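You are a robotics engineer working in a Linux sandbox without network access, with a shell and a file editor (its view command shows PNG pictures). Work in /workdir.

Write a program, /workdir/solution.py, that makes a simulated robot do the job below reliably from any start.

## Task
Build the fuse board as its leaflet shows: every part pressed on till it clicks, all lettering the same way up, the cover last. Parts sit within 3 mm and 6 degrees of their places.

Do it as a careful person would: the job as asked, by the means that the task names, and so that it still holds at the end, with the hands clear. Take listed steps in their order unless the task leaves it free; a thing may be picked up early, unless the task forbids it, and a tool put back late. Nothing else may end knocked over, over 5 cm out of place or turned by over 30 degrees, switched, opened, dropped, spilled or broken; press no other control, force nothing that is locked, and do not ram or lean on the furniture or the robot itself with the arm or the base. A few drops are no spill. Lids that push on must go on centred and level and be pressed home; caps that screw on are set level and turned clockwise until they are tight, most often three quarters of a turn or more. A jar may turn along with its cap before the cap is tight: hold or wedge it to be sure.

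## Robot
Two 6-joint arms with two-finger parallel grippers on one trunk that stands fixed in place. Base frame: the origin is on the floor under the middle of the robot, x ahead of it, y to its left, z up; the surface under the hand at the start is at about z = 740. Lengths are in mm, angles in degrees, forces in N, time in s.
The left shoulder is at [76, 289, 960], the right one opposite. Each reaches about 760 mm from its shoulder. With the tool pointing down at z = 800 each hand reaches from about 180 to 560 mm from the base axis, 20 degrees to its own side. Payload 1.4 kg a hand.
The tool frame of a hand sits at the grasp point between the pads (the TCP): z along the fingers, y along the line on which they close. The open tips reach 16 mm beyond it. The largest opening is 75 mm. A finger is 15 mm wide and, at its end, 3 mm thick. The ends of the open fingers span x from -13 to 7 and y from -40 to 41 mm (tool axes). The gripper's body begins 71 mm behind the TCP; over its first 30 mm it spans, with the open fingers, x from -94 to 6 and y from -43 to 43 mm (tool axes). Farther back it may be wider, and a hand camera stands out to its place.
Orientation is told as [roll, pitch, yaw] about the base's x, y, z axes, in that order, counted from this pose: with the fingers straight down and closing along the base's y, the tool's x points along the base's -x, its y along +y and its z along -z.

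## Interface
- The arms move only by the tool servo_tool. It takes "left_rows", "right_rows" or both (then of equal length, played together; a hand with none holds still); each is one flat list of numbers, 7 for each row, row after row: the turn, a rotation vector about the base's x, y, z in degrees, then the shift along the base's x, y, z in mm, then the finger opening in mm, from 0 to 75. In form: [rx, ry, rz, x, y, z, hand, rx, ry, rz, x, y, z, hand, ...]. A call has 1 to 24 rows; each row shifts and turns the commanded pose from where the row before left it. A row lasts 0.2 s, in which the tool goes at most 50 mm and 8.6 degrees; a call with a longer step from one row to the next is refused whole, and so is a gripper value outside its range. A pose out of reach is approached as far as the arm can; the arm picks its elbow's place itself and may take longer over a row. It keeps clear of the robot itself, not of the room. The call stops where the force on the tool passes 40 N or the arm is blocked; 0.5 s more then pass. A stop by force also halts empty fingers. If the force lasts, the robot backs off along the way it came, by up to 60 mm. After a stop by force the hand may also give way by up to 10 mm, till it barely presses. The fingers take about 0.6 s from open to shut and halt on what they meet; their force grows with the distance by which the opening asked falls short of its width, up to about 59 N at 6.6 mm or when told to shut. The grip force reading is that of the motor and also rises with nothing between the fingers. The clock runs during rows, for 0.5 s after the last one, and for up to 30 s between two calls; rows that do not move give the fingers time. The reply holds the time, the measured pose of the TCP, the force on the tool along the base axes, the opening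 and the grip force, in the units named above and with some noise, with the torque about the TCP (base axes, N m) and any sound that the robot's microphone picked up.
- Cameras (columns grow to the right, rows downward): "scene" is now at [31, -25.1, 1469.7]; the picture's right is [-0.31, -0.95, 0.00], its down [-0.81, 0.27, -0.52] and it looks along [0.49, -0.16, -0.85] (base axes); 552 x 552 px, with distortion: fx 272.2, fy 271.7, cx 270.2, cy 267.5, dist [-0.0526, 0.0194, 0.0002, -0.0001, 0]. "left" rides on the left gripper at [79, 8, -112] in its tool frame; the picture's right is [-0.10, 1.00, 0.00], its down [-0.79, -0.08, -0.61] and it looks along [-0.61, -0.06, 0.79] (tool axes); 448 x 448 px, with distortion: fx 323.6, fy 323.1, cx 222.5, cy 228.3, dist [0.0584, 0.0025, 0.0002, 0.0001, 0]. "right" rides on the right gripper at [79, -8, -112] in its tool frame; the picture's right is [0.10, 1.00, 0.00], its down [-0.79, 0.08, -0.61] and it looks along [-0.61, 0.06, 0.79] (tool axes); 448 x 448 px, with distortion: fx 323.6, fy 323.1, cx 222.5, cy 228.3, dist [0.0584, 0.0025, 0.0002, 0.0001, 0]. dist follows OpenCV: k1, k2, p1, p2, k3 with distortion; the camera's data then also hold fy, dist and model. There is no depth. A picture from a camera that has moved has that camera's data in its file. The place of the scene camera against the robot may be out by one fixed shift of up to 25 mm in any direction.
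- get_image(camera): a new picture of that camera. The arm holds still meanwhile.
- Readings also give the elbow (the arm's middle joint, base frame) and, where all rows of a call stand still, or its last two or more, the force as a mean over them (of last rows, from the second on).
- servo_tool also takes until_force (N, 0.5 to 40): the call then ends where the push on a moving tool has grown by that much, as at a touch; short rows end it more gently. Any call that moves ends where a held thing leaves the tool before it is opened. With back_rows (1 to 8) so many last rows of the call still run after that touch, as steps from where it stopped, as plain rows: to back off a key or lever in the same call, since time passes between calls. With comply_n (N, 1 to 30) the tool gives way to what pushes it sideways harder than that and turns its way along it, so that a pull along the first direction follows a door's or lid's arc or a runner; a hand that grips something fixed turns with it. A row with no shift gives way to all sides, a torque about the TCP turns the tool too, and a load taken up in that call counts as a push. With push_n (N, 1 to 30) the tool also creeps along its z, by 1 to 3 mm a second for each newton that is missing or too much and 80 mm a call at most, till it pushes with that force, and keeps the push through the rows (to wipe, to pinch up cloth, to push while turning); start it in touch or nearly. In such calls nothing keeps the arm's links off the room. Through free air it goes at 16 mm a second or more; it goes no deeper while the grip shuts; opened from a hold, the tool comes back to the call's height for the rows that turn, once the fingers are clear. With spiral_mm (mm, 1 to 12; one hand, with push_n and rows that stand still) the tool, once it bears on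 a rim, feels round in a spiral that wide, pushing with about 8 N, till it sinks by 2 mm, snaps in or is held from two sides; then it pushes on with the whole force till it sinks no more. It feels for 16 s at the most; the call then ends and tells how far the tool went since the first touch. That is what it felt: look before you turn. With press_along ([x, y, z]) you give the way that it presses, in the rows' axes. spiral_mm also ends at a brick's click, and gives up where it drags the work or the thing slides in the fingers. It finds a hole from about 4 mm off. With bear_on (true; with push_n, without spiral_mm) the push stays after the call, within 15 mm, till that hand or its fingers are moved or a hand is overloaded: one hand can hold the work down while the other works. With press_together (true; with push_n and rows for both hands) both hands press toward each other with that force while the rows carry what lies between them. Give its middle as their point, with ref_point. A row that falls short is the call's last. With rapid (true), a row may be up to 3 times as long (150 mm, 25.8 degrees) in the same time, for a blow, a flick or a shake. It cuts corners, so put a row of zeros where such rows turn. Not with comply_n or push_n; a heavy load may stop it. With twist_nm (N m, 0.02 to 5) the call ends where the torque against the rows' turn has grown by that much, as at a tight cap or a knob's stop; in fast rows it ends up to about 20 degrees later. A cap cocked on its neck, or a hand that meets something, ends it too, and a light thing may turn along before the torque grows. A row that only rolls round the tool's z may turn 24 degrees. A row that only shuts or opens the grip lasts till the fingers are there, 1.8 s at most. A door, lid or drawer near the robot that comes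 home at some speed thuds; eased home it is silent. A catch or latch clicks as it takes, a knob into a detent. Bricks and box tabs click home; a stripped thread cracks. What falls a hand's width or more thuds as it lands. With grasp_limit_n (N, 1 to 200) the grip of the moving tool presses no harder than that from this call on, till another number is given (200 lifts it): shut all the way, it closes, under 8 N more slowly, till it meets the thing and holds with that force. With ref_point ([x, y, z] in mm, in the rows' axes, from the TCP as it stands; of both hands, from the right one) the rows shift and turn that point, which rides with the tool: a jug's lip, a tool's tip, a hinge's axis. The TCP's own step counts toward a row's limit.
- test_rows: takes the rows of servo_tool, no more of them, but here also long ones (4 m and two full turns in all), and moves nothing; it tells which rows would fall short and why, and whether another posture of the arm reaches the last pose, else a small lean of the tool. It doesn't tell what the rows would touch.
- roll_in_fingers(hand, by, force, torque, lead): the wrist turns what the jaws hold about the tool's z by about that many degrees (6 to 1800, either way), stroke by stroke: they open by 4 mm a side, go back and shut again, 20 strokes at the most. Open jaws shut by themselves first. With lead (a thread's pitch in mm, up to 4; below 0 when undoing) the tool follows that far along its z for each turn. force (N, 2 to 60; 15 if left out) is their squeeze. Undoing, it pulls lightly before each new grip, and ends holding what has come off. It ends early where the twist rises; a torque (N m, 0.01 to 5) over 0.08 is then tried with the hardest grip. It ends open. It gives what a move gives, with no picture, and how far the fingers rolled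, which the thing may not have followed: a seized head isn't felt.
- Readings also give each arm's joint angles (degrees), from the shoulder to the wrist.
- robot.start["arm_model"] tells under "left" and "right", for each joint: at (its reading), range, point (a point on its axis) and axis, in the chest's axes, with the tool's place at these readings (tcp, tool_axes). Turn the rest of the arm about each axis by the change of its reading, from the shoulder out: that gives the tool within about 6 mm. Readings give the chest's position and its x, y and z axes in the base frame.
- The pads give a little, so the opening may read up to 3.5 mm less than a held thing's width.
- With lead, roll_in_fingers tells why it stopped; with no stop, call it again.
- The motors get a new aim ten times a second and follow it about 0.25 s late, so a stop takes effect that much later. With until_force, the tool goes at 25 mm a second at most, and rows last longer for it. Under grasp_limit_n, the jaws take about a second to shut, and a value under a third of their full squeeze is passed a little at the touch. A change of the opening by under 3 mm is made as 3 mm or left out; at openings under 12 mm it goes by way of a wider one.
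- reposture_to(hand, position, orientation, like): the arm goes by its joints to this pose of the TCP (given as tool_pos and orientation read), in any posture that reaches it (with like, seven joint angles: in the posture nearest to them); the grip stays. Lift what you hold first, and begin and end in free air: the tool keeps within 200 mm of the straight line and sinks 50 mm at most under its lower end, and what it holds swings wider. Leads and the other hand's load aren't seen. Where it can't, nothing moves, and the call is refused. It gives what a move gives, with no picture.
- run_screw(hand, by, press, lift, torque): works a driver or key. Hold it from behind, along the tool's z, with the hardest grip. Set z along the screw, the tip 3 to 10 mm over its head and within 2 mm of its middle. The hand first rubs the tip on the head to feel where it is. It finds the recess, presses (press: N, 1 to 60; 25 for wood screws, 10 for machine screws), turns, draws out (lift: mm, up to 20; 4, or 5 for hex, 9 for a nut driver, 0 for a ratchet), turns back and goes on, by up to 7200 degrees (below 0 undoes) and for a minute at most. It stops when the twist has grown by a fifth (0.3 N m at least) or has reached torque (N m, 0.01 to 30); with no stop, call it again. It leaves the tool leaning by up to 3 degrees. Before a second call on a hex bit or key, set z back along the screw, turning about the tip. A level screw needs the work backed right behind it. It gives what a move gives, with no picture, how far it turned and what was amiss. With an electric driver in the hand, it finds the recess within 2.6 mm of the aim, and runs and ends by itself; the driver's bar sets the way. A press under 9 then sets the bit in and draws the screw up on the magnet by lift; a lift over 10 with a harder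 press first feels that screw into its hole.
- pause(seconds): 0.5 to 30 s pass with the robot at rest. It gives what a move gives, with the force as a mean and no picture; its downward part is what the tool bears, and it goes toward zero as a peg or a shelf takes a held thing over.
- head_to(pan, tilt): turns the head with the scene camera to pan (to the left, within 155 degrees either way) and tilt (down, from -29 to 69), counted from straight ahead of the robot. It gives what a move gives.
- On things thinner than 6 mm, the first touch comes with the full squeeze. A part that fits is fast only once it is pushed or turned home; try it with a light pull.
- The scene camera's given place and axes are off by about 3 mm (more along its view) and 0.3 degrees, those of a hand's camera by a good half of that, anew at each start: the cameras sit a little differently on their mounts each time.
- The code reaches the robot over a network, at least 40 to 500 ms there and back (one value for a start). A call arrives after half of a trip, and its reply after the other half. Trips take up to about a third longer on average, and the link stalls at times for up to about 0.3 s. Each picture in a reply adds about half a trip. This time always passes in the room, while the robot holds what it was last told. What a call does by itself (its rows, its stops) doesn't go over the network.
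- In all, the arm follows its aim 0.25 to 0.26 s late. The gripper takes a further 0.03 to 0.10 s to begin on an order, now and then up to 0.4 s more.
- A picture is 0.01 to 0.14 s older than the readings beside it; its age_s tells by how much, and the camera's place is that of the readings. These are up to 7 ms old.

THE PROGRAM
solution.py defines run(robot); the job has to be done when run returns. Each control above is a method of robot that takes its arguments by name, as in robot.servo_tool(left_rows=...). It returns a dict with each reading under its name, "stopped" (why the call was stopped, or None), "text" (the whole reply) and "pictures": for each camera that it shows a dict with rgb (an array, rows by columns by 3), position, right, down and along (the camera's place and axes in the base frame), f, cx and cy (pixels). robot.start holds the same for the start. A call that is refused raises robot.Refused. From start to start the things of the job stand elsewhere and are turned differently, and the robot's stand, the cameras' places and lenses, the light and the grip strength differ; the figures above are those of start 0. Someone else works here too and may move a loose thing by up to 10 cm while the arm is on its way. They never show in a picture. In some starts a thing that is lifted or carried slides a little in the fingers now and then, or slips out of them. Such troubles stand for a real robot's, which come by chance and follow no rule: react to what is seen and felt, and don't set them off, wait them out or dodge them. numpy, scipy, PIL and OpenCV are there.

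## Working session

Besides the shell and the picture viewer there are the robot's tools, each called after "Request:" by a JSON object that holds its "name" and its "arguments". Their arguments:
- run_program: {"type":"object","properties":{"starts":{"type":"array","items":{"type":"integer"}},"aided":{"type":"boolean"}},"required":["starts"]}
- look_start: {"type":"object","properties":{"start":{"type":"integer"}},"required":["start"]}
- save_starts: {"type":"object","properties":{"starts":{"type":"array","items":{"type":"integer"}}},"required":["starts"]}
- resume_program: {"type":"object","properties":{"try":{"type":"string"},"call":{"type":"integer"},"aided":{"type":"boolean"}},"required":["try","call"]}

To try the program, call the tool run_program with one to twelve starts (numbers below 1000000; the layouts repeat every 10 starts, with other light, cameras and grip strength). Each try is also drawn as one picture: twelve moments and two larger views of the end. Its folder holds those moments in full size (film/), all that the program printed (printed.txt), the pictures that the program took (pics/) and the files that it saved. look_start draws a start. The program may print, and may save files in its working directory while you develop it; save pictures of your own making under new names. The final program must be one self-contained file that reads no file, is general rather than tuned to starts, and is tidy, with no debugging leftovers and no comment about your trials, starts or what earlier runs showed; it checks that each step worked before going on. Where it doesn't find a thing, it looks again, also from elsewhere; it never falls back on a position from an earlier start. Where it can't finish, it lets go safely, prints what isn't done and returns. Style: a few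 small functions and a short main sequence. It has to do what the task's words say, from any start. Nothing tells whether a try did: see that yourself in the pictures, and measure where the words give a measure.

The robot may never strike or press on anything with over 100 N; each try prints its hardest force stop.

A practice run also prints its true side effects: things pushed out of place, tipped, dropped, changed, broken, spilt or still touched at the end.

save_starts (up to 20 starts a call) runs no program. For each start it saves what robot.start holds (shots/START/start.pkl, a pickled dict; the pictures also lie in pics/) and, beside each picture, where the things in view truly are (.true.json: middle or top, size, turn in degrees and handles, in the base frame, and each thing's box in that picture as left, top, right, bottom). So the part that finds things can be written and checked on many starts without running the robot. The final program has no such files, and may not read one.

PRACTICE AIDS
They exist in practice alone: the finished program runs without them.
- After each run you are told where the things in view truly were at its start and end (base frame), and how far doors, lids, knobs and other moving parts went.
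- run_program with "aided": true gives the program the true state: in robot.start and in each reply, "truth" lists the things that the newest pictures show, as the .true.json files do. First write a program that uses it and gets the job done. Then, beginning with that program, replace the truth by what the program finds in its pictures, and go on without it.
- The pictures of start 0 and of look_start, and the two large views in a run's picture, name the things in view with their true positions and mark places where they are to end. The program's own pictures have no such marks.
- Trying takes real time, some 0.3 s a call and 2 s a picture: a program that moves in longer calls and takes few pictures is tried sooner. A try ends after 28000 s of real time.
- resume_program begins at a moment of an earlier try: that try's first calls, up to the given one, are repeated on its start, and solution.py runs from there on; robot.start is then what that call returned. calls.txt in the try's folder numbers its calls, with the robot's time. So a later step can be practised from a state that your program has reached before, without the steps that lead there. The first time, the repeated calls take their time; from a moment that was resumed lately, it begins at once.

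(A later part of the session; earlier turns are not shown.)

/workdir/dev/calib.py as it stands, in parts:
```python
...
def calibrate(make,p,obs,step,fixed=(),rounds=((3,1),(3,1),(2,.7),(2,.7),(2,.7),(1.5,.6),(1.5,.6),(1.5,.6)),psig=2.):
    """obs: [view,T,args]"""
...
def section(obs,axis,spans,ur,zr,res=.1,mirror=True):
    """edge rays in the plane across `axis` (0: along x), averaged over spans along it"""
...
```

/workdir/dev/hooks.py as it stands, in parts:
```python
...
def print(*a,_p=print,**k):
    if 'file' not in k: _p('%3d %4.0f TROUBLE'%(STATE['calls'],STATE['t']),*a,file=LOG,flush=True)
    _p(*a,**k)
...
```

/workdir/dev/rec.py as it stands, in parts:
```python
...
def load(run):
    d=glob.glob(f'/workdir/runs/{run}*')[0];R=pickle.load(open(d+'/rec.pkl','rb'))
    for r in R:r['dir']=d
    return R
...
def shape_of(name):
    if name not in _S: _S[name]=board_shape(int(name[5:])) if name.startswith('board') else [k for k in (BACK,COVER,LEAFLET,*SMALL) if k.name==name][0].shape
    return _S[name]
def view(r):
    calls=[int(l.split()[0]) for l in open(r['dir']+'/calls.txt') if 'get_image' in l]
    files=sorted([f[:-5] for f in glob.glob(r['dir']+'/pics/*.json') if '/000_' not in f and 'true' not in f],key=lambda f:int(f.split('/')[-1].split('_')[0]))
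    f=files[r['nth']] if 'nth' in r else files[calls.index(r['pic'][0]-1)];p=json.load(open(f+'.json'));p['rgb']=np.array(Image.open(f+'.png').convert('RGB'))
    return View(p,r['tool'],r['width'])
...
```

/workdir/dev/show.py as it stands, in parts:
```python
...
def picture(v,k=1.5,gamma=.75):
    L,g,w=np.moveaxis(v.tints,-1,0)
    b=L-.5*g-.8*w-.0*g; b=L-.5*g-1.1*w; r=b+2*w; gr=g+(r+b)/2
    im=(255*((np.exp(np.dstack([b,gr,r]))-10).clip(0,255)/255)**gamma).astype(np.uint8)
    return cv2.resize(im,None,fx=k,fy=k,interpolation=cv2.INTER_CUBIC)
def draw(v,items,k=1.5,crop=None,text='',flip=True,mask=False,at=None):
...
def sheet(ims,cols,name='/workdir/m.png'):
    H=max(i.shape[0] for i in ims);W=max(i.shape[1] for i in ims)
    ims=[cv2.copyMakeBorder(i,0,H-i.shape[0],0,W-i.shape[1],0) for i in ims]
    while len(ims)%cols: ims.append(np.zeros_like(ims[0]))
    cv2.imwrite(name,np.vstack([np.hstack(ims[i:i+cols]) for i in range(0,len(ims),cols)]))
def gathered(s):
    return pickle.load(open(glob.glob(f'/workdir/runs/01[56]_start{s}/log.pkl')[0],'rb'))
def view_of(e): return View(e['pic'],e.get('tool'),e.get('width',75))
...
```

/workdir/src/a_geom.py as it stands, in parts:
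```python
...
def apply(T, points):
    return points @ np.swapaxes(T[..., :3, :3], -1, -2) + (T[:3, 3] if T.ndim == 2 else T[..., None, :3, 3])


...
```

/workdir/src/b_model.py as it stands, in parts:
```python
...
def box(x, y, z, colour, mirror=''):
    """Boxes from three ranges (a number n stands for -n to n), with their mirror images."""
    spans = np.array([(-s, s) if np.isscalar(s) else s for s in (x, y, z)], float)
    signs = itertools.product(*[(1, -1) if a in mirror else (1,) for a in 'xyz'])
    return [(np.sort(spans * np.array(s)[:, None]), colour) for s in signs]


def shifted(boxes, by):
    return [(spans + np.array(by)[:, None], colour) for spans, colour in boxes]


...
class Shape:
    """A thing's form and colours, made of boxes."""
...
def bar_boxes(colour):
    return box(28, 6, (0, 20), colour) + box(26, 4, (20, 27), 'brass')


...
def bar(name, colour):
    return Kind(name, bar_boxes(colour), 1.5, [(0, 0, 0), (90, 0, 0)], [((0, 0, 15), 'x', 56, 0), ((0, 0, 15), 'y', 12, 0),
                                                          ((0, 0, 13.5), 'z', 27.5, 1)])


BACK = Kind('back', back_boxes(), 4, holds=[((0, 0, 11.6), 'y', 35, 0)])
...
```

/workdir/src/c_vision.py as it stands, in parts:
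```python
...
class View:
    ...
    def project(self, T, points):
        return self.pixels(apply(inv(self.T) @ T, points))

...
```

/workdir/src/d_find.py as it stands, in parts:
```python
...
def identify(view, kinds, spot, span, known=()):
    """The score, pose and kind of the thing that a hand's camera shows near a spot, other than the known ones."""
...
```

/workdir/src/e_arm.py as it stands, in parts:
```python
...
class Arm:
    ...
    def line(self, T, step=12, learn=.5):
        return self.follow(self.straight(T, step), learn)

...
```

View /workdir/m.png

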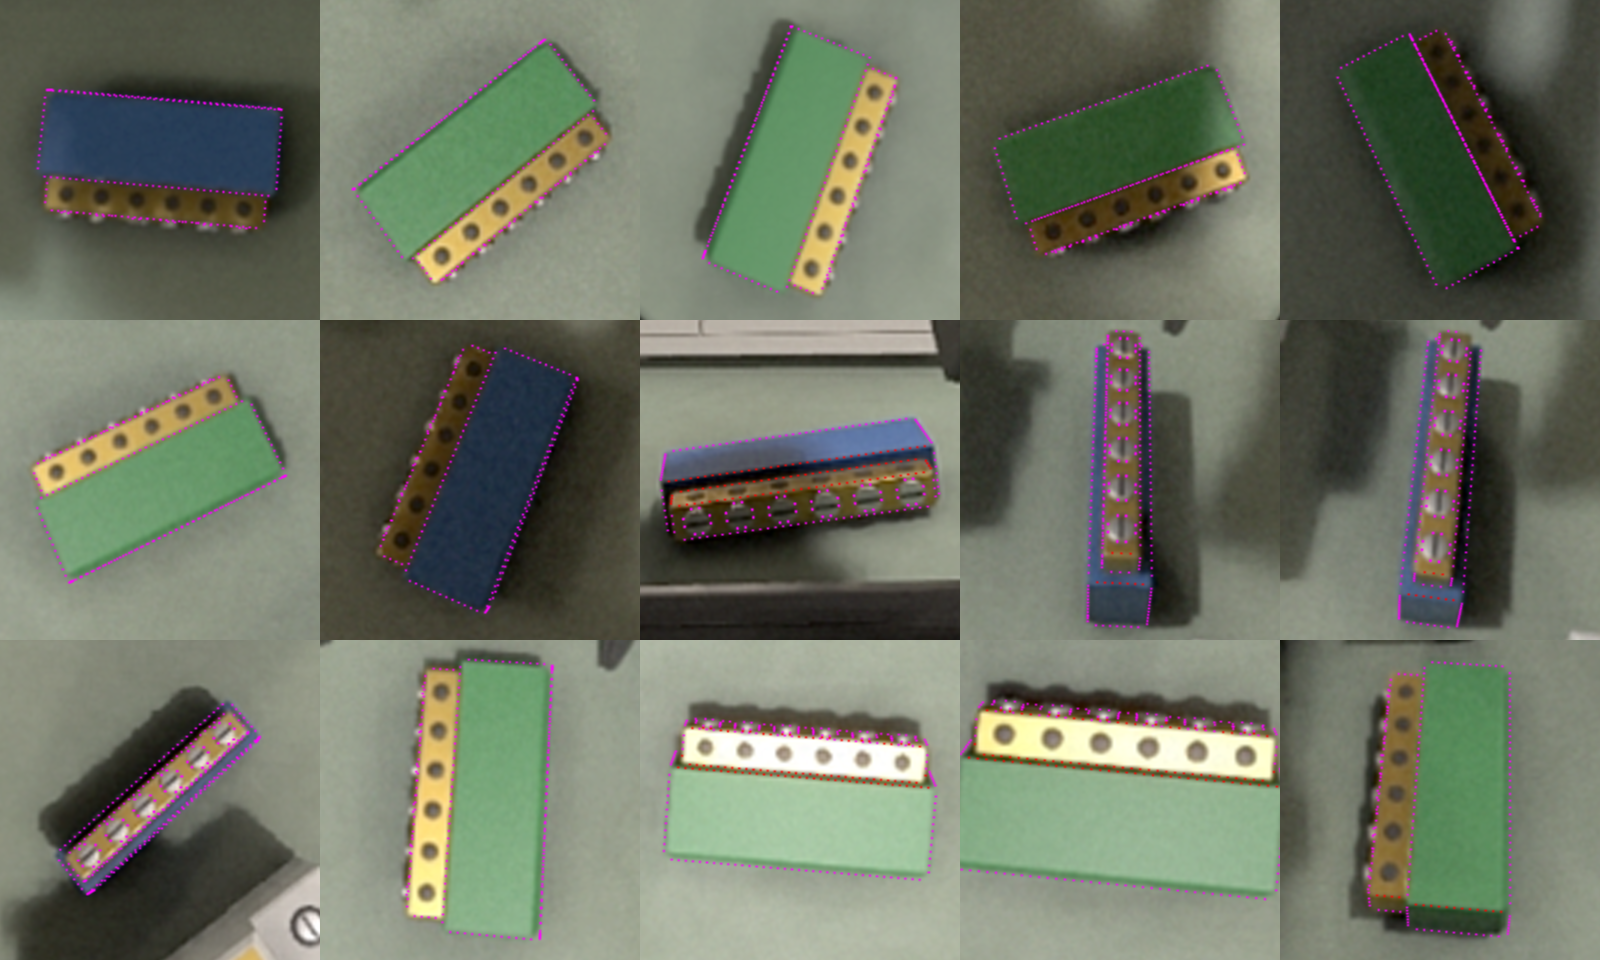

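```bash
cd /workdir; python3 - <<'E'
s=open('src/b_model.py').read()
s=s.replace("""    return box(28, 6, (0, 20), colour) + box(26, 4, (20, 27), 'brass')""","""    screws = [b for x in (4.2, 12.7, 21.1) for b in box((x - 2.6, x + 2.6), 2.6, (28, 28.4), 'back', 'x')]
    return box(28, 6, (0, 20), colour) + box(25.9, 3.5, (20, 28), 'brass') + screws""").replace("((0, 0, 13.5), 'z', 27.5, 1)","((0, 0, 14.2), 'z', 28.4, 1)")
open('src/b_model.py','w').write(s)
E
cd dev; cat > cback.py <<'E'
from calib import *
from rec import *
def make(p):
    holder = box(p['hl'], (p['hwi'], p['hw']), (p['f'], p['ht']), 'back', 'y') + box((p['hli'], p['hl']), p['hw'], (p['f'], p['ht']), 'back', 'x')
    lines = [b for x in (-54, -18, 0, 18, 36, 54, 72) for b in shifted(box(.6, (4.4, 8.5), .05, 'grey', 'y'), (x, -p['sy'], p['f']+.15))]
    X,Y,f=p['X'],p['Y'],p['f']
    return (box(X, Y, (0, f), 'back') + box((p['lx']-1, X), Y, (0, p['ledge']), 'back', 'x') + box(X, (p['ly']-1, Y), (0, p['ledge']), 'back', 'y')
            + box((p['lxi'], p['lx']), p['ly'], (f, p['lip']), 'back', 'x') + box(p['lx'], (p['lyi'], p['ly']), (f, p['lip']), 'back', 'y')
            + box((p['e0'], p['e1']), p['ey'], (f, p['ez']), 'back', 'x') + box(p['e0'], p['ri'], (f, p['rf']), 'rail')
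            + box(p['e0'], (p['ri'], p['ro']), (f, p['rt']), 'rail', 'y') + box(p['sx'], (-p['sy']-p['sw'], -p['sy']+p['sw']), (f, f+.1), 'white') + lines
            + shifted(holder, (-p['hx'], p['hy'], 0)) + shifted(holder, (p['hx'], p['hy'], 0)))
p=dict(X=109,Y=81,f=4,ledge=12,lx=105,ly=77,lxi=102.3,lyi=74.3,lip=17.3,e0=91,e1=100,ey=19.6,ez=24,ri=12.6,ro=17.5,rf=4.6,rt=10.8,sx=90,sy=54.3,sw=8.5,hl=30.5,hli=28.5,hw=8.6,hwi=6.6,ht=8.9,hx=44,hy=59.2)
obs=[]
for s in range(20,30):
    for e in gathered(s)[1:]:
        if e['kind']=='back':
            v=view_of(e);sc,T,_=identify(v,[BACK],apply(e['T'],BACK.shape.mid)[:2],25);obs.append([v,T,()])
R=[r for r in load('021') if r['shape']=='back' and r['score']>.45]
for r in R[::3]+[r for r in load('018') if r['shape']=='back']:
    v=view(r)
    for s,T in r['others']:
        m=np.zeros(v.free.shape,np.uint8)
        for c in v.project(T,shape_of(s).corners): cv2.fillConvexPoly(m,cv2.convexHull(np.int32(c.round())),1)
        v.free&=cv2.dilate(m,np.ones((11,11)))==0
    obs.append([v,r['T'],()])
print(len(obs))
p=calibrate(make,p,obs,2,fixed=('X',),psig=.7)
pickle.dump((p,[o[1] for o in obs]),open('back.pkl','wb'))
sh=Shape(make(p),2)
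sheet([draw(o[0],[(sh,o[1])],1.8,(800,600),at=(224,165)) for o in (obs[2],obs[12],obs[-5],obs[-1])],2)
E
python3 cback.py
```

```text
23
score, rms [0.734, 0.354] last step 0.06
{'X': 109.0, 'Y': 80.97, 'f': 4.12, 'ledge': 12.02, 'lx': 106.12, 'ly': 77.13, 'lxi': 102.47, 'lyi': 74.39, 'lip': 17.41, 'e0': 91.09, 'e1': 97.96, 'ey': 19.42, 'ez': 23.58, 'ri': 12.67, 'ro': 17.68, 'rf': 4.33, 'rt': 10.53, 'sx': 89.77, 'sy': 54.14, 'sw': 8.54, 'hl': 31.35, 'hli': 28.82, 'hw': 8.05, 'hwi': 7.94, 'ht': 9.62, 'hx': 45.04, 'hy': 58.63}
{'Y': 0.03, 'f': 0.26, 'ledge': 0.27, 'lx': 0.05, 'ly': 0.04, 'lxi': 0.04, 'lyi': 0.03, 'lip': 0.26, 'e0': 0.04, 'e1': 0.05, 'ey': 0.04, 'ez': 0.27, 'ri': 0.02, 'ro': 0.02, 'rf': 0.27, 'rt': 0.27, 'sx': 0.08, 'sy': 0.03, 'sw': 0.02, 'hl': 0.04, 'hli': 0.04, 'hw': 0.04, 'hwi': 0.05, 'ht': 0.27, 'hx': 0.03, 'hy': 0.05}
```

View /workdir/m.png

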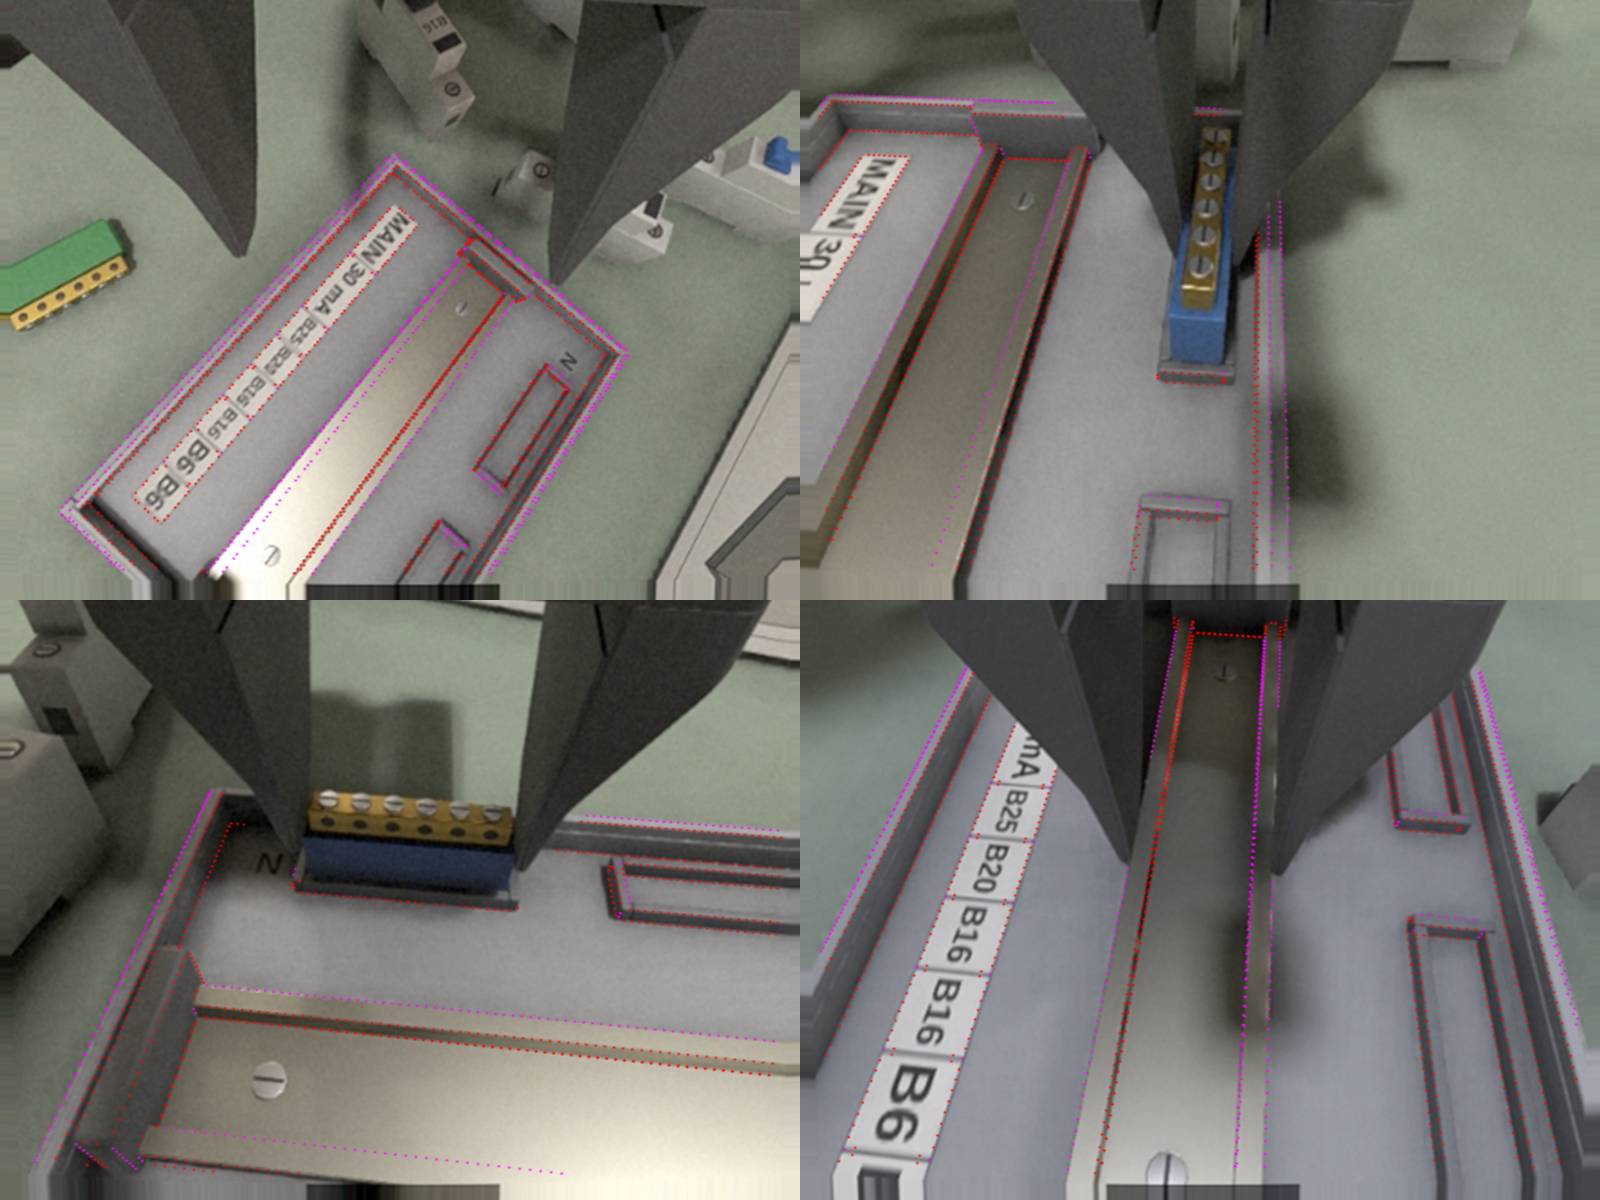

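```bash
cd /workdir/dev; cat > cback2.py <<'E'
from calib import *
from rec import *
p,Ts=pickle.load(open('back.pkl','rb'))
obs=[view_of(e) for s in range(20,30) for e in gathered(s)[1:] if e['kind']=='back']
R=[r for r in load('021') if r['shape']=='back' and r['score']>.45]
obs+=[view(r) for r in R[::3]+[r for r in load('018') if r['shape']=='back']]
obs=list(zip(obs,Ts))
a=section(obs,0,[(22,68),(-68,-22)],(47,71),(1,13),mirror=False)
b=section(obs,1,[(54,64)],(9,21),(1,13));c=section(obs,1,[(54,64)],(69,81),(1,13))
# rectified picture of the floor plane and wall-top plane
ims=[]
for k in (2,5,-1):
    v,T=obs[k]
    for z in (4.1,):
        X,Y=np.meshgrid(np.arange(5,85,.1),np.arange(72,46,-.1));X=-X if k!=-1 else X
        uv=v.project(T,np.dstack([X,Y,np.full(X.shape,z)]));im=cv2.remap(picture(v,1),np.float32(uv),None,cv2.INTER_CUBIC)
        for x in (14,76): cv2.line(im,(int((x-5)*10),0),(int((x-5)*10),12),(0,255,255))
        for y in (50,68): cv2.line(im,(0,int((72-y)*10)),(15,int((72-y)*10)),(0,255,255))
        ims.append(im)
sheet([a,np.hstack([b,c])]+ims,2)
E
python3 cback2.py
```

```text
(no output)
```

View /workdir/m.png

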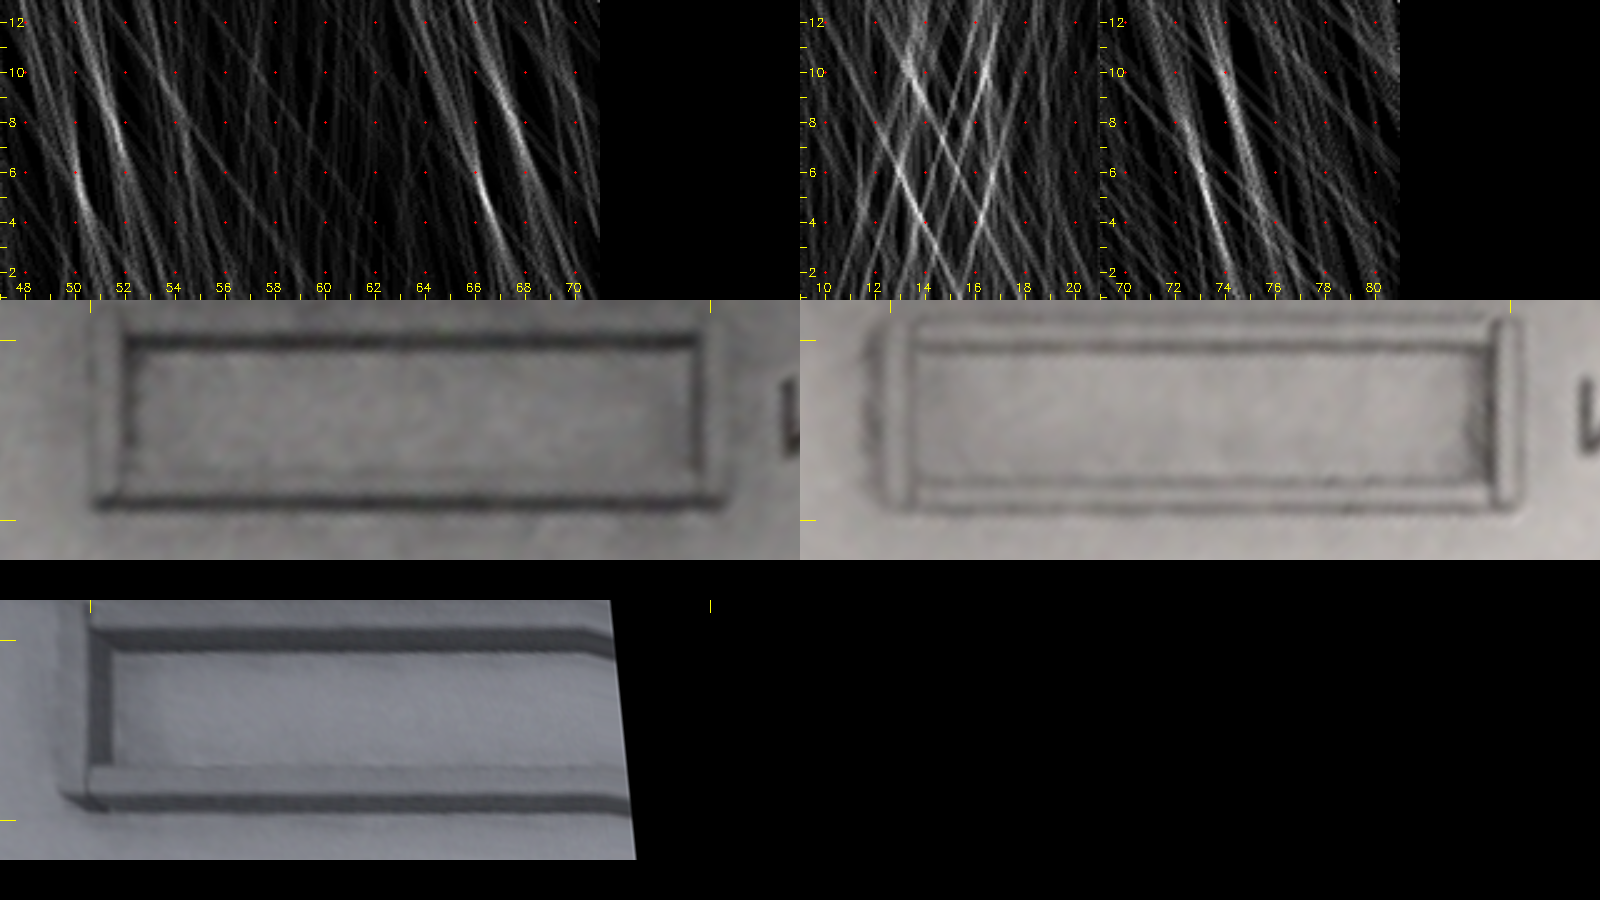

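```bash
cd /workdir; ls; wc -l src/*.py; cat src/a_geom.py src/b_model.py
```

```text
build.py
crop.py
dev
kin0.py
lib
m.png
m2.png
mont.py
pics
runs
shots
solution.py
src
start0
state.pkl
t.py
tools_list.py
tplan.py
  120 src/a_geom.py
  194 src/b_model.py
  186 src/c_vision.py
  112 src/d_find.py
  163 src/d_plan.py
  104 src/e_arm.py
  119 src/f_bench.py
   82 src/g_task.py
   70 src/h_fit.py
   55 src/i_main.py
 1205 total
"""Builds the fuse board.

The head camera finds the things on the table. A planner chooses grasps and, where a part lies on its
side or too far off, places to put it down on the way. Each grasp and each fit is steered by matching
a model of the thing to the hand camera's picture. A part is hooked into its place and pressed till it clicks.
"""
import itertools
from collections import Counter, namedtuple

import cv2
import numpy as np
from numpy.linalg import inv, norm
from scipy.spatial.transform import Rotation

TABLE = 740.0


class Trouble(Exception):
    """A step did not work; look again and try anew."""


# ---------------------------------------------------------------- poses (4 x 4, mm and degrees)

def rot(*vector):
    return Rotation.from_rotvec(vector, degrees=True).as_matrix()


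def rotvec(R):
    return Rotation.from_matrix(R).as_rotvec(degrees=True)


def pose(place=(0, 0, 0), R=np.eye(3)):
    T = np.eye(4)
    T[:3, :3], T[:3, 3] = R, place
    return T


def apply(T, points):
    return points @ np.swapaxes(T[..., :3, :3], -1, -2) + (T[:3, 3] if T.ndim == 2 else T[..., None, :3, 3])


def unit(v):
    return v / np.maximum(norm(v, axis=-1, keepdims=True), 1e-9)


def raised(T, height):
    return pose((0, 0, height)) @ T


def backed(tool, way):
    return tool @ pose((0, 0, -way))


def nudged(T, change, about):
    """T shifted by change[:3] and turned by change[3:] about a point."""
    R = rot(*change[3:])
    return pose(about - R @ about + change[:3], R) @ T


def apart(A, B):
    return norm(B[:3, 3] - A[:3, 3]), norm(rotvec(B[:3, :3] @ A[:3, :3].T))


def between(A, B, share):
    turn = rotvec(B[:3, :3] @ A[:3, :3].T)
    return pose(A[:3, 3] + share * (B[:3, 3] - A[:3, 3]), rot(*share * turn) @ A[:3, :3])


# ---------------------------------------------------------------- the arms' kinematics

DOWN = np.diag([-1.0, 1, -1])
SHOULDER = {'left': np.array([60, 300, 960.0]), 'right': np.array([60, -300, 960.0])}
SENSE = {'left': np.array([-1, 1, 1, 1, -1, -1]), 'right': np.ones(6)}
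ZERO = np.array([0, 0, 90, 90, 90, 0])
LOW, HIGH = np.array([-148, -88, 2, -88, 2, -118]), np.array([173, 118, 175, 88, 178, 118])
AXES = np.array([(0, 0, 1), (0, 1, 0), (0, 1, 0), (0, 1, 0), (-1, 0, 0), (0, 0, -1)])
LINKS = [(0, 0, 0), (20, 0, 0), (0, 0, 264), (245, 0, 60), (0, 0, -74), (0, 0, 0)]
STAND_CORNER = (162, 440, 853)
HAND_BALLS = np.array([(85, 0, -120, 21), (-44, 0, -170, 45), (-44, 0, -87, 54), (-73, 47, -61, 27), (-73, -47, -61, 27),
                       (-13, 24, -37, 45), (-13, -24, -37, 45)], float)


def chain(side, q):
    """The frames of the six joints and of the tool."""
    frames = [pose(SHOULDER[side])]
    for link, axis, angle in zip(LINKS, AXES, (q - ZERO) * SENSE[side]):
        frames.append(frames[-1] @ pose(link, rot(*axis * angle)))
    return frames[1:] + [frames[-1] @ pose((-44, 0, -166.3), DOWN)]


def tool_at(side, q):
    return chain(side, q)[-1]


def joints_for(side, T):
    """Joint angles for tool poses; nan where they are out of reach."""
    R = T[..., :3, :3]
    x, y, z = np.moveaxis(T[..., :3, 3] - R @ (44, 0, 166.3) - SHOULDER[side], -1, 0)
    swing = np.arctan2(y, x)
    c, s, M = np.cos(swing)[..., None], np.sin(swing)[..., None], R @ DOWN
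    out, across = c * M[..., 0, :] + s * M[..., 1, :], c * M[..., 1, :] - s * M[..., 0, :]
    pitch = np.arctan2(out[..., 2], M[..., 2, 2])
    r, z = np.hypot(x, y) - 20 + 74 * np.sin(pitch), z + 74 * np.cos(pitch)
    upper, fore = 264, np.hypot(245, 60)
    bend = (r * r + z * z - upper ** 2 - fore ** 2) / (2 * upper * fore)
    bend = np.arccos(np.where(abs(bend) <= 1, bend, np.nan))
    shoulder = np.arctan2(r, z) - np.arctan2(fore * np.sin(bend), upper + fore * np.cos(bend))
    elbow = bend - np.arctan2(245, 60)
    angles = [swing, shoulder, elbow, pitch - shoulder - elbow,
              np.arcsin(np.clip(across[..., 2], -1, 1)), -np.arctan2(across[..., 0], across[..., 1])]
    return ZERO + SENSE[side] * np.degrees(np.stack(angles, -1))


def leeway(side, T):
    """Roughly the degrees left to a joint's limit, to the stretched elbow or to the robot's own stand."""
    q, balls = joints_for(side, T), apply(T, HAND_BALLS[:, :3])
    balls[..., 1] = abs(balls[..., 1])
    stand = np.minimum(norm(np.maximum(0, balls - STAND_CORNER), axis=-1), norm(balls[..., :2] - (60, 300), axis=-1) - 45)
    room = np.min([(q - LOW).min(-1), (HIGH - q).min(-1), (q[..., 2] - 22) / 2, (stand - HAND_BALLS[:, 3]).min(-1) / 4], 0)
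    return np.where(np.isnan(room), -99, room)
from a_geom import *
# ---------------------------------------------------------------- models of the things and of the hand

# Log brightness, greenness and warmth, counted from the table's.
COLOURS = dict(table=(0, 0, 0), white=(.4, -.095, 0), back=(-.05, -.11, -.035), rail=(0, -.07, .06),
               black=(-.9, -.1, -.01), grey=(-.25, -.1, -.03), yellow=(0, .22, .5), blue=(-.35, -.14, -.4),
               green=(-.3, .38, -.05), red=(-.45, -.45, .4), brass=(-.1, .1, .38))
NAMES, TINTS = list(COLOURS), np.array(list(COLOURS.values()))
CORNERS = np.array(list(itertools.product((0, 1), repeat=3)))


def box(x, y, z, colour, mirror=''):
    """Boxes from three ranges (a number n stands for -n to n), with their mirror images."""
    spans = np.array([(-s, s) if np.isscalar(s) else s for s in (x, y, z)], float)
    signs = itertools.product(*[(1, -1) if a in mirror else (1,) for a in 'xyz'])
    return [(np.sort(spans * np.array(s)[:, None]), colour) for s in signs]


def shifted(boxes, by):
    return [(spans + np.array(by)[:, None], colour) for spans, colour in boxes]


def spread(low, high, step):
    counts = np.maximum(1, np.round((high - low) / step)).astype(int)
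    ticks = [a + (b - a) * (np.arange(n) + .5) / n for a, b, n in zip(low, high, counts)]
    return np.stack(np.meshgrid(*ticks), -1).reshape(-1, len(low))


def edge_points(low, high, step):
    """Points on a box's edges: each with the edge's direction and the way out of the box."""
    for along, corner in itertools.product(range(3), CORNERS):
        if corner[along] == 0 and high[along] - low[along] >= 4 and (corner | (high - low > .3)).all():
            way, start = np.eye(3)[along], np.where(corner, high, low)
            for p in spread(start + way, start + way * (high[along] - low[along] - 1), step):
                yield p, way, (2 * corner - 1) * (1 - way)


class Shape:
    """A thing's form and colours, made of boxes."""

    def __init__(self, boxes, step):
        self.boxes = boxes
        self.low, self.high = np.array([b[0] for b in boxes]).transpose(2, 0, 1)
        self.colour = np.array([NAMES.index(b[1]) for b in boxes])
        self.bounds = np.array([self.low.min(0), self.high.max(0)])
        self.mid, self.size = self.bounds.mean(0), norm(np.ptp(self.bounds, axis=0))
        self.corners = np.where(CORNERS, self.high[:, None], self.low[:, None])
        edges = np.array([e for lo, hi in zip(self.low, self.high) for e in edge_points(lo, hi, step)])
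        self.points, self.ways, _ = edges[~self.holds(edges[:, 0], -.3)].transpose(1, 0, 2)
        self.rim = np.array([e[0] for e in edge_points(*self.bounds, 20)] + list(np.where(CORNERS, *self.bounds)))

    def holds(self, points, grown=0.0):
        points = points[..., None, :]
        return ((points > self.low - grown) & (points < self.high + grown)).all(-1).any(-1)

    def cast(self, T, rays, shrunk=0.0):
        """Distance, colour and normal where rays from the origin meet the shape at T."""
        eye, ways = inv(T)[:3, 3], rays @ T[:3, :3]
        rate = (1 / np.where(abs(ways) < 1e-9, 1e-9, ways)).T.astype(np.float32)[:, :, None]
        a, b = ((side - eye).T.astype(np.float32)[:, None] * rate for side in (self.low + shrunk, self.high - shrunk))
        near = np.minimum(a, b)
        far = near.max(0)
        far[(far > np.maximum(a, b).min(0)) | (far < 0)] = np.inf
        ray, first = np.arange(len(rays)), far.argmin(1)
        face = near[:, ray, first].argmax(0)
        return far[ray, first], self.colour[first], T[:3, :3].T[face] * -np.sign(rate[face, ray])

    def resting(self, rest, spots, yaws):
        """Poses with the face that `rest` turns down on the table and the middle over the spots."""
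        T = np.tile(np.eye(4), (len(spots), 1, 1))
        T[:, :3, :3] = Rotation.from_rotvec(np.outer(yaws, (0, 0, 1)), degrees=True).as_matrix() @ rest
        T[:, :2, 3] = spots - T[:, :2, :3] @ self.mid
        T[:, 2, 3] = TABLE - (self.corners @ rest[2]).min()
        return T

    def settled(self, T):
        """The resting pose nearest to T."""
        up = np.round(T[2, :3] / abs(T[2, :3]).max() * .51)
        rest = Rotation.align_vectors([(0, 0, 1), (1, 0, 0)], [up, np.roll(up, 1)])[0].as_matrix()
        return self.resting(rest, apply(T, self.mid)[None, :2], [rotvec(T[:3, :3] @ rest.T)[2]])[0]


def back_boxes():
    holder = box(31, (7, 9), (4, 8.9), 'back', 'y') + box((29, 31), 9, (4, 8.9), 'back', 'x')
    lines = [b for x in (-54, -18, 0, 18, 36, 54, 72) for b in shifted(box(.6, (4.4, 8.5), .05, 'grey', 'y'), (x, -54.3, 4.15))]
    return (box(109, 81, (0, 4), 'back') + box((104, 109), 81, (0, 12), 'back', 'x') + box(109, (76, 81), (0, 12), 'back', 'y')
            + box((102.3, 105), 77, (4, 17.3), 'back', 'x') + box(105, (74.3, 77), (4, 17.3), 'back', 'y')
            + box((91, 100), 19.6, (4, 24), 'back', 'x') + box(91, 12.6, (4, 4.6), 'rail')
            + box(91, (12.6, 17.5), (4, 10.8), 'rail', 'y') + box(90, (-62.8, -45.8), (4, 4.1), 'white') + lines
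            + shifted(holder, (-44, 59.2, 0)) + shifted(holder, (44, 59.2, 0)))


def module_boxes(width, colour):
    x = width / 2
    return (box(x, 41, (5, 44), 'white') + box(x, (18, 41), (0, 5), 'white', 'y') + box(x, 22.5, (44, 66), 'white')
            + box(x - 2.7, (-15.5, -3.6), (66, 69), colour) + box(x - 3, (-17.6, -12.7), (69, 76), colour)
            + box(x - 2, (14.2, 20.2), (66, 66.2), colour))


def bar_boxes(colour):
    screws = [b for x in (4.2, 12.7, 21.1) for b in box((x - 2.6, x + 2.6), 2.6, (28, 28.4), 'back', 'x')]
    return box(28, 6, (0, 20), colour) + box(25.9, 3.5, (20, 28), 'brass') + screws


def cover_boxes():
    return (box(109, (23.2, 81), (44.5, 47), 'white', 'y') + box((90.4, 109), 81, (44.5, 47), 'white', 'x')
            + box(109, (78.5, 81), (0, 47), 'white', 'y') + box((106.5, 109), 81, (0, 47), 'white', 'x')
            + box(29.2, (50.5, 55.6), (47, 63), 'grey', 'y') + box((99.6, 104.6), 21.3, (47, 63), 'grey', 'x'))


def leaflet_boxes():
    return [b for k in range(10) for b in box(210, (30 * k, 30 * k + 30), (0, 3), 'white')]


# A finger's sections from tip to root: z, x from, x to, thickness (tool axes).
FINGER = [(17, -6, 6, 3), (11, -10, 6, 4), (5, -14, 7, 5), (-8, -22, 7, 7), (-26, -36, 7, 13), (-46, -52, 7, 21),
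          (-66, -66, 7, 30)]
BODY = np.vstack([np.stack(np.meshgrid(*ticks), -1).reshape(-1, 3) for ticks in (
    [(-94, -44, 6), (-45, 0, 45), (-71, -101)], [(-84, -4), (-36, 36), (-140, -190)], [(70, 88), (-18, 18), (-107,)])])


def finger_points(opening):
    """The corners of the fingers' sections: finger, section, corner, xyz."""
    return np.array([[[(x, k * (opening / 2 + y), z) for x in (x0, x1) for y in (0, thick)]
                      for z, x0, x1, thick in FINGER] for k in (-1, 1)], float)


def hand_points(opening):
    return np.vstack([finger_points(opening).reshape(-1, 3), BODY])


class Grasp:
    """A tool pose in a thing's frame, with the fingertips at `centre`."""

    def __init__(self, shape, hold, angle, flip):
        centre, axis, self.width, self.cost = hold
        self.axis, self.angle = axis, angle
        R = {'x': rot(0, 0, 90), 'y': np.eye(3), 'z': rot(-90, 0, 0)}[axis] @ rot(0, angle, 0) @ rot(0, 0, flip) @ DOWN
        way, tips = R[:, 2], apply(pose(centre, R), np.array([(-6, 0, 6), (6, 0, 6)]))
        beyond = (tips - np.where(way > 0, shape.bounds[1] - 2, shape.bounds[0] + 2)) / np.where(abs(way) > .1, way, np.inf)
        self.T = backed(pose(centre, R), 11 + max(0, beyond.max()))
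        self.opening = min(75, self.width + 14)
        self.points = apply(self.T, hand_points(self.opening))
        self.clear = not shape.holds(self.points, 1).any()


class Kind:
    """A sort of thing: its shape, the faces it may rest on and the ways to hold it."""

    def __init__(self, name, boxes, step, rests=((0, 0, 0),), holds=(), yaws=range(0, 360, 15)):
        self.name, self.shape, self.yaws = name, Shape(boxes, step), yaws
        self.rests = [rot(*r) for r in rests]
        every = [Grasp(self.shape, h, a, f) for h in holds for a in np.arange(-150, 151, 7.5) for f in (0, 180)]
        self.grasps = [g for g in every if g.clear]


def module(name, width, colour):
    holds = [((0, 0, 57), 'y', 45, 0), ((0, 0, 54), 'x', width, .6), ((0, 33, 22), 'z', 44, 2), ((0, -33, 22), 'z', 44, 2),
             ((0, 28, 32), 'x', width, 1.5), ((0, -28, 32), 'x', width, 1.5)]
    return Kind(name, module_boxes(width, colour), 2, [(0, 0, 0), (0, -90, 0), (0, 90, 0)], holds)


def bar(name, colour):
    return Kind(name, bar_boxes(colour), 1.5, [(0, 0, 0), (90, 0, 0)], [((0, 0, 15), 'x', 56, 0), ((0, 0, 15), 'y', 12, 0),
                                                          ((0, 0, 14.2), 'z', 28.4, 1)])


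BACK = Kind('back', back_boxes(), 4, holds=[((0, 0, 11.6), 'y', 35, 0)])
COVER = Kind('cover', cover_boxes(), 4, holds=[((0, y, 56), 'y', 5, 0) for y in (-53, 53)], yaws=range(0, 180, 10))
LEAFLET = Kind('leaflet', leaflet_boxes(), 12, [(61, 0, 0)], yaws=range(-130, -49, 10))
NEUTRAL, EARTH = bar('blue neutral bar', 'blue'), bar('green earth bar', 'green')
MAIN, FAULT = module('main isolator', 35.6, 'red'), module('fault current breaker', 35.6, 'grey')
B25, B20, B16, B6 = (module(c + ' breaker', 17.6, c) for c in ('yellow', 'blue', 'black', 'green'))

BARS, BREAKERS = (NEUTRAL, EARTH), (B25, B20, B16, B6)
SMALL = (MAIN, FAULT, *BREAKERS, *BARS)

# The leaflet's steps: each part and its place in the back's frame (x along the rail, y toward the holders).
STEPS = [(NEUTRAL, (-44, 59.2, 4)), (EARTH, (44, 59.2, 4)), (MAIN, (-72, 0, 5.3)), (FAULT, (-36, 0, 5.3)),
         (B25, (-9, 0, 5.3)), (B20, (9, 0, 5.3)), (B16, (27, 0, 5.3)), (B16, (45, 0, 5.3)),
         (B6, (63, 0, 5.3)), (B6, (81, 0, 5.3)), (COVER, (0, 0, 12))]


class Thing:
    def __init__(self, kind, T):
        self.kind, self.shape, self.T = kind, kind.shape, T

    @property
    def middle(self):
        return apply(self.T, self.shape.mid)

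    @property
    def spot(self):
        return self.middle[:2]
```

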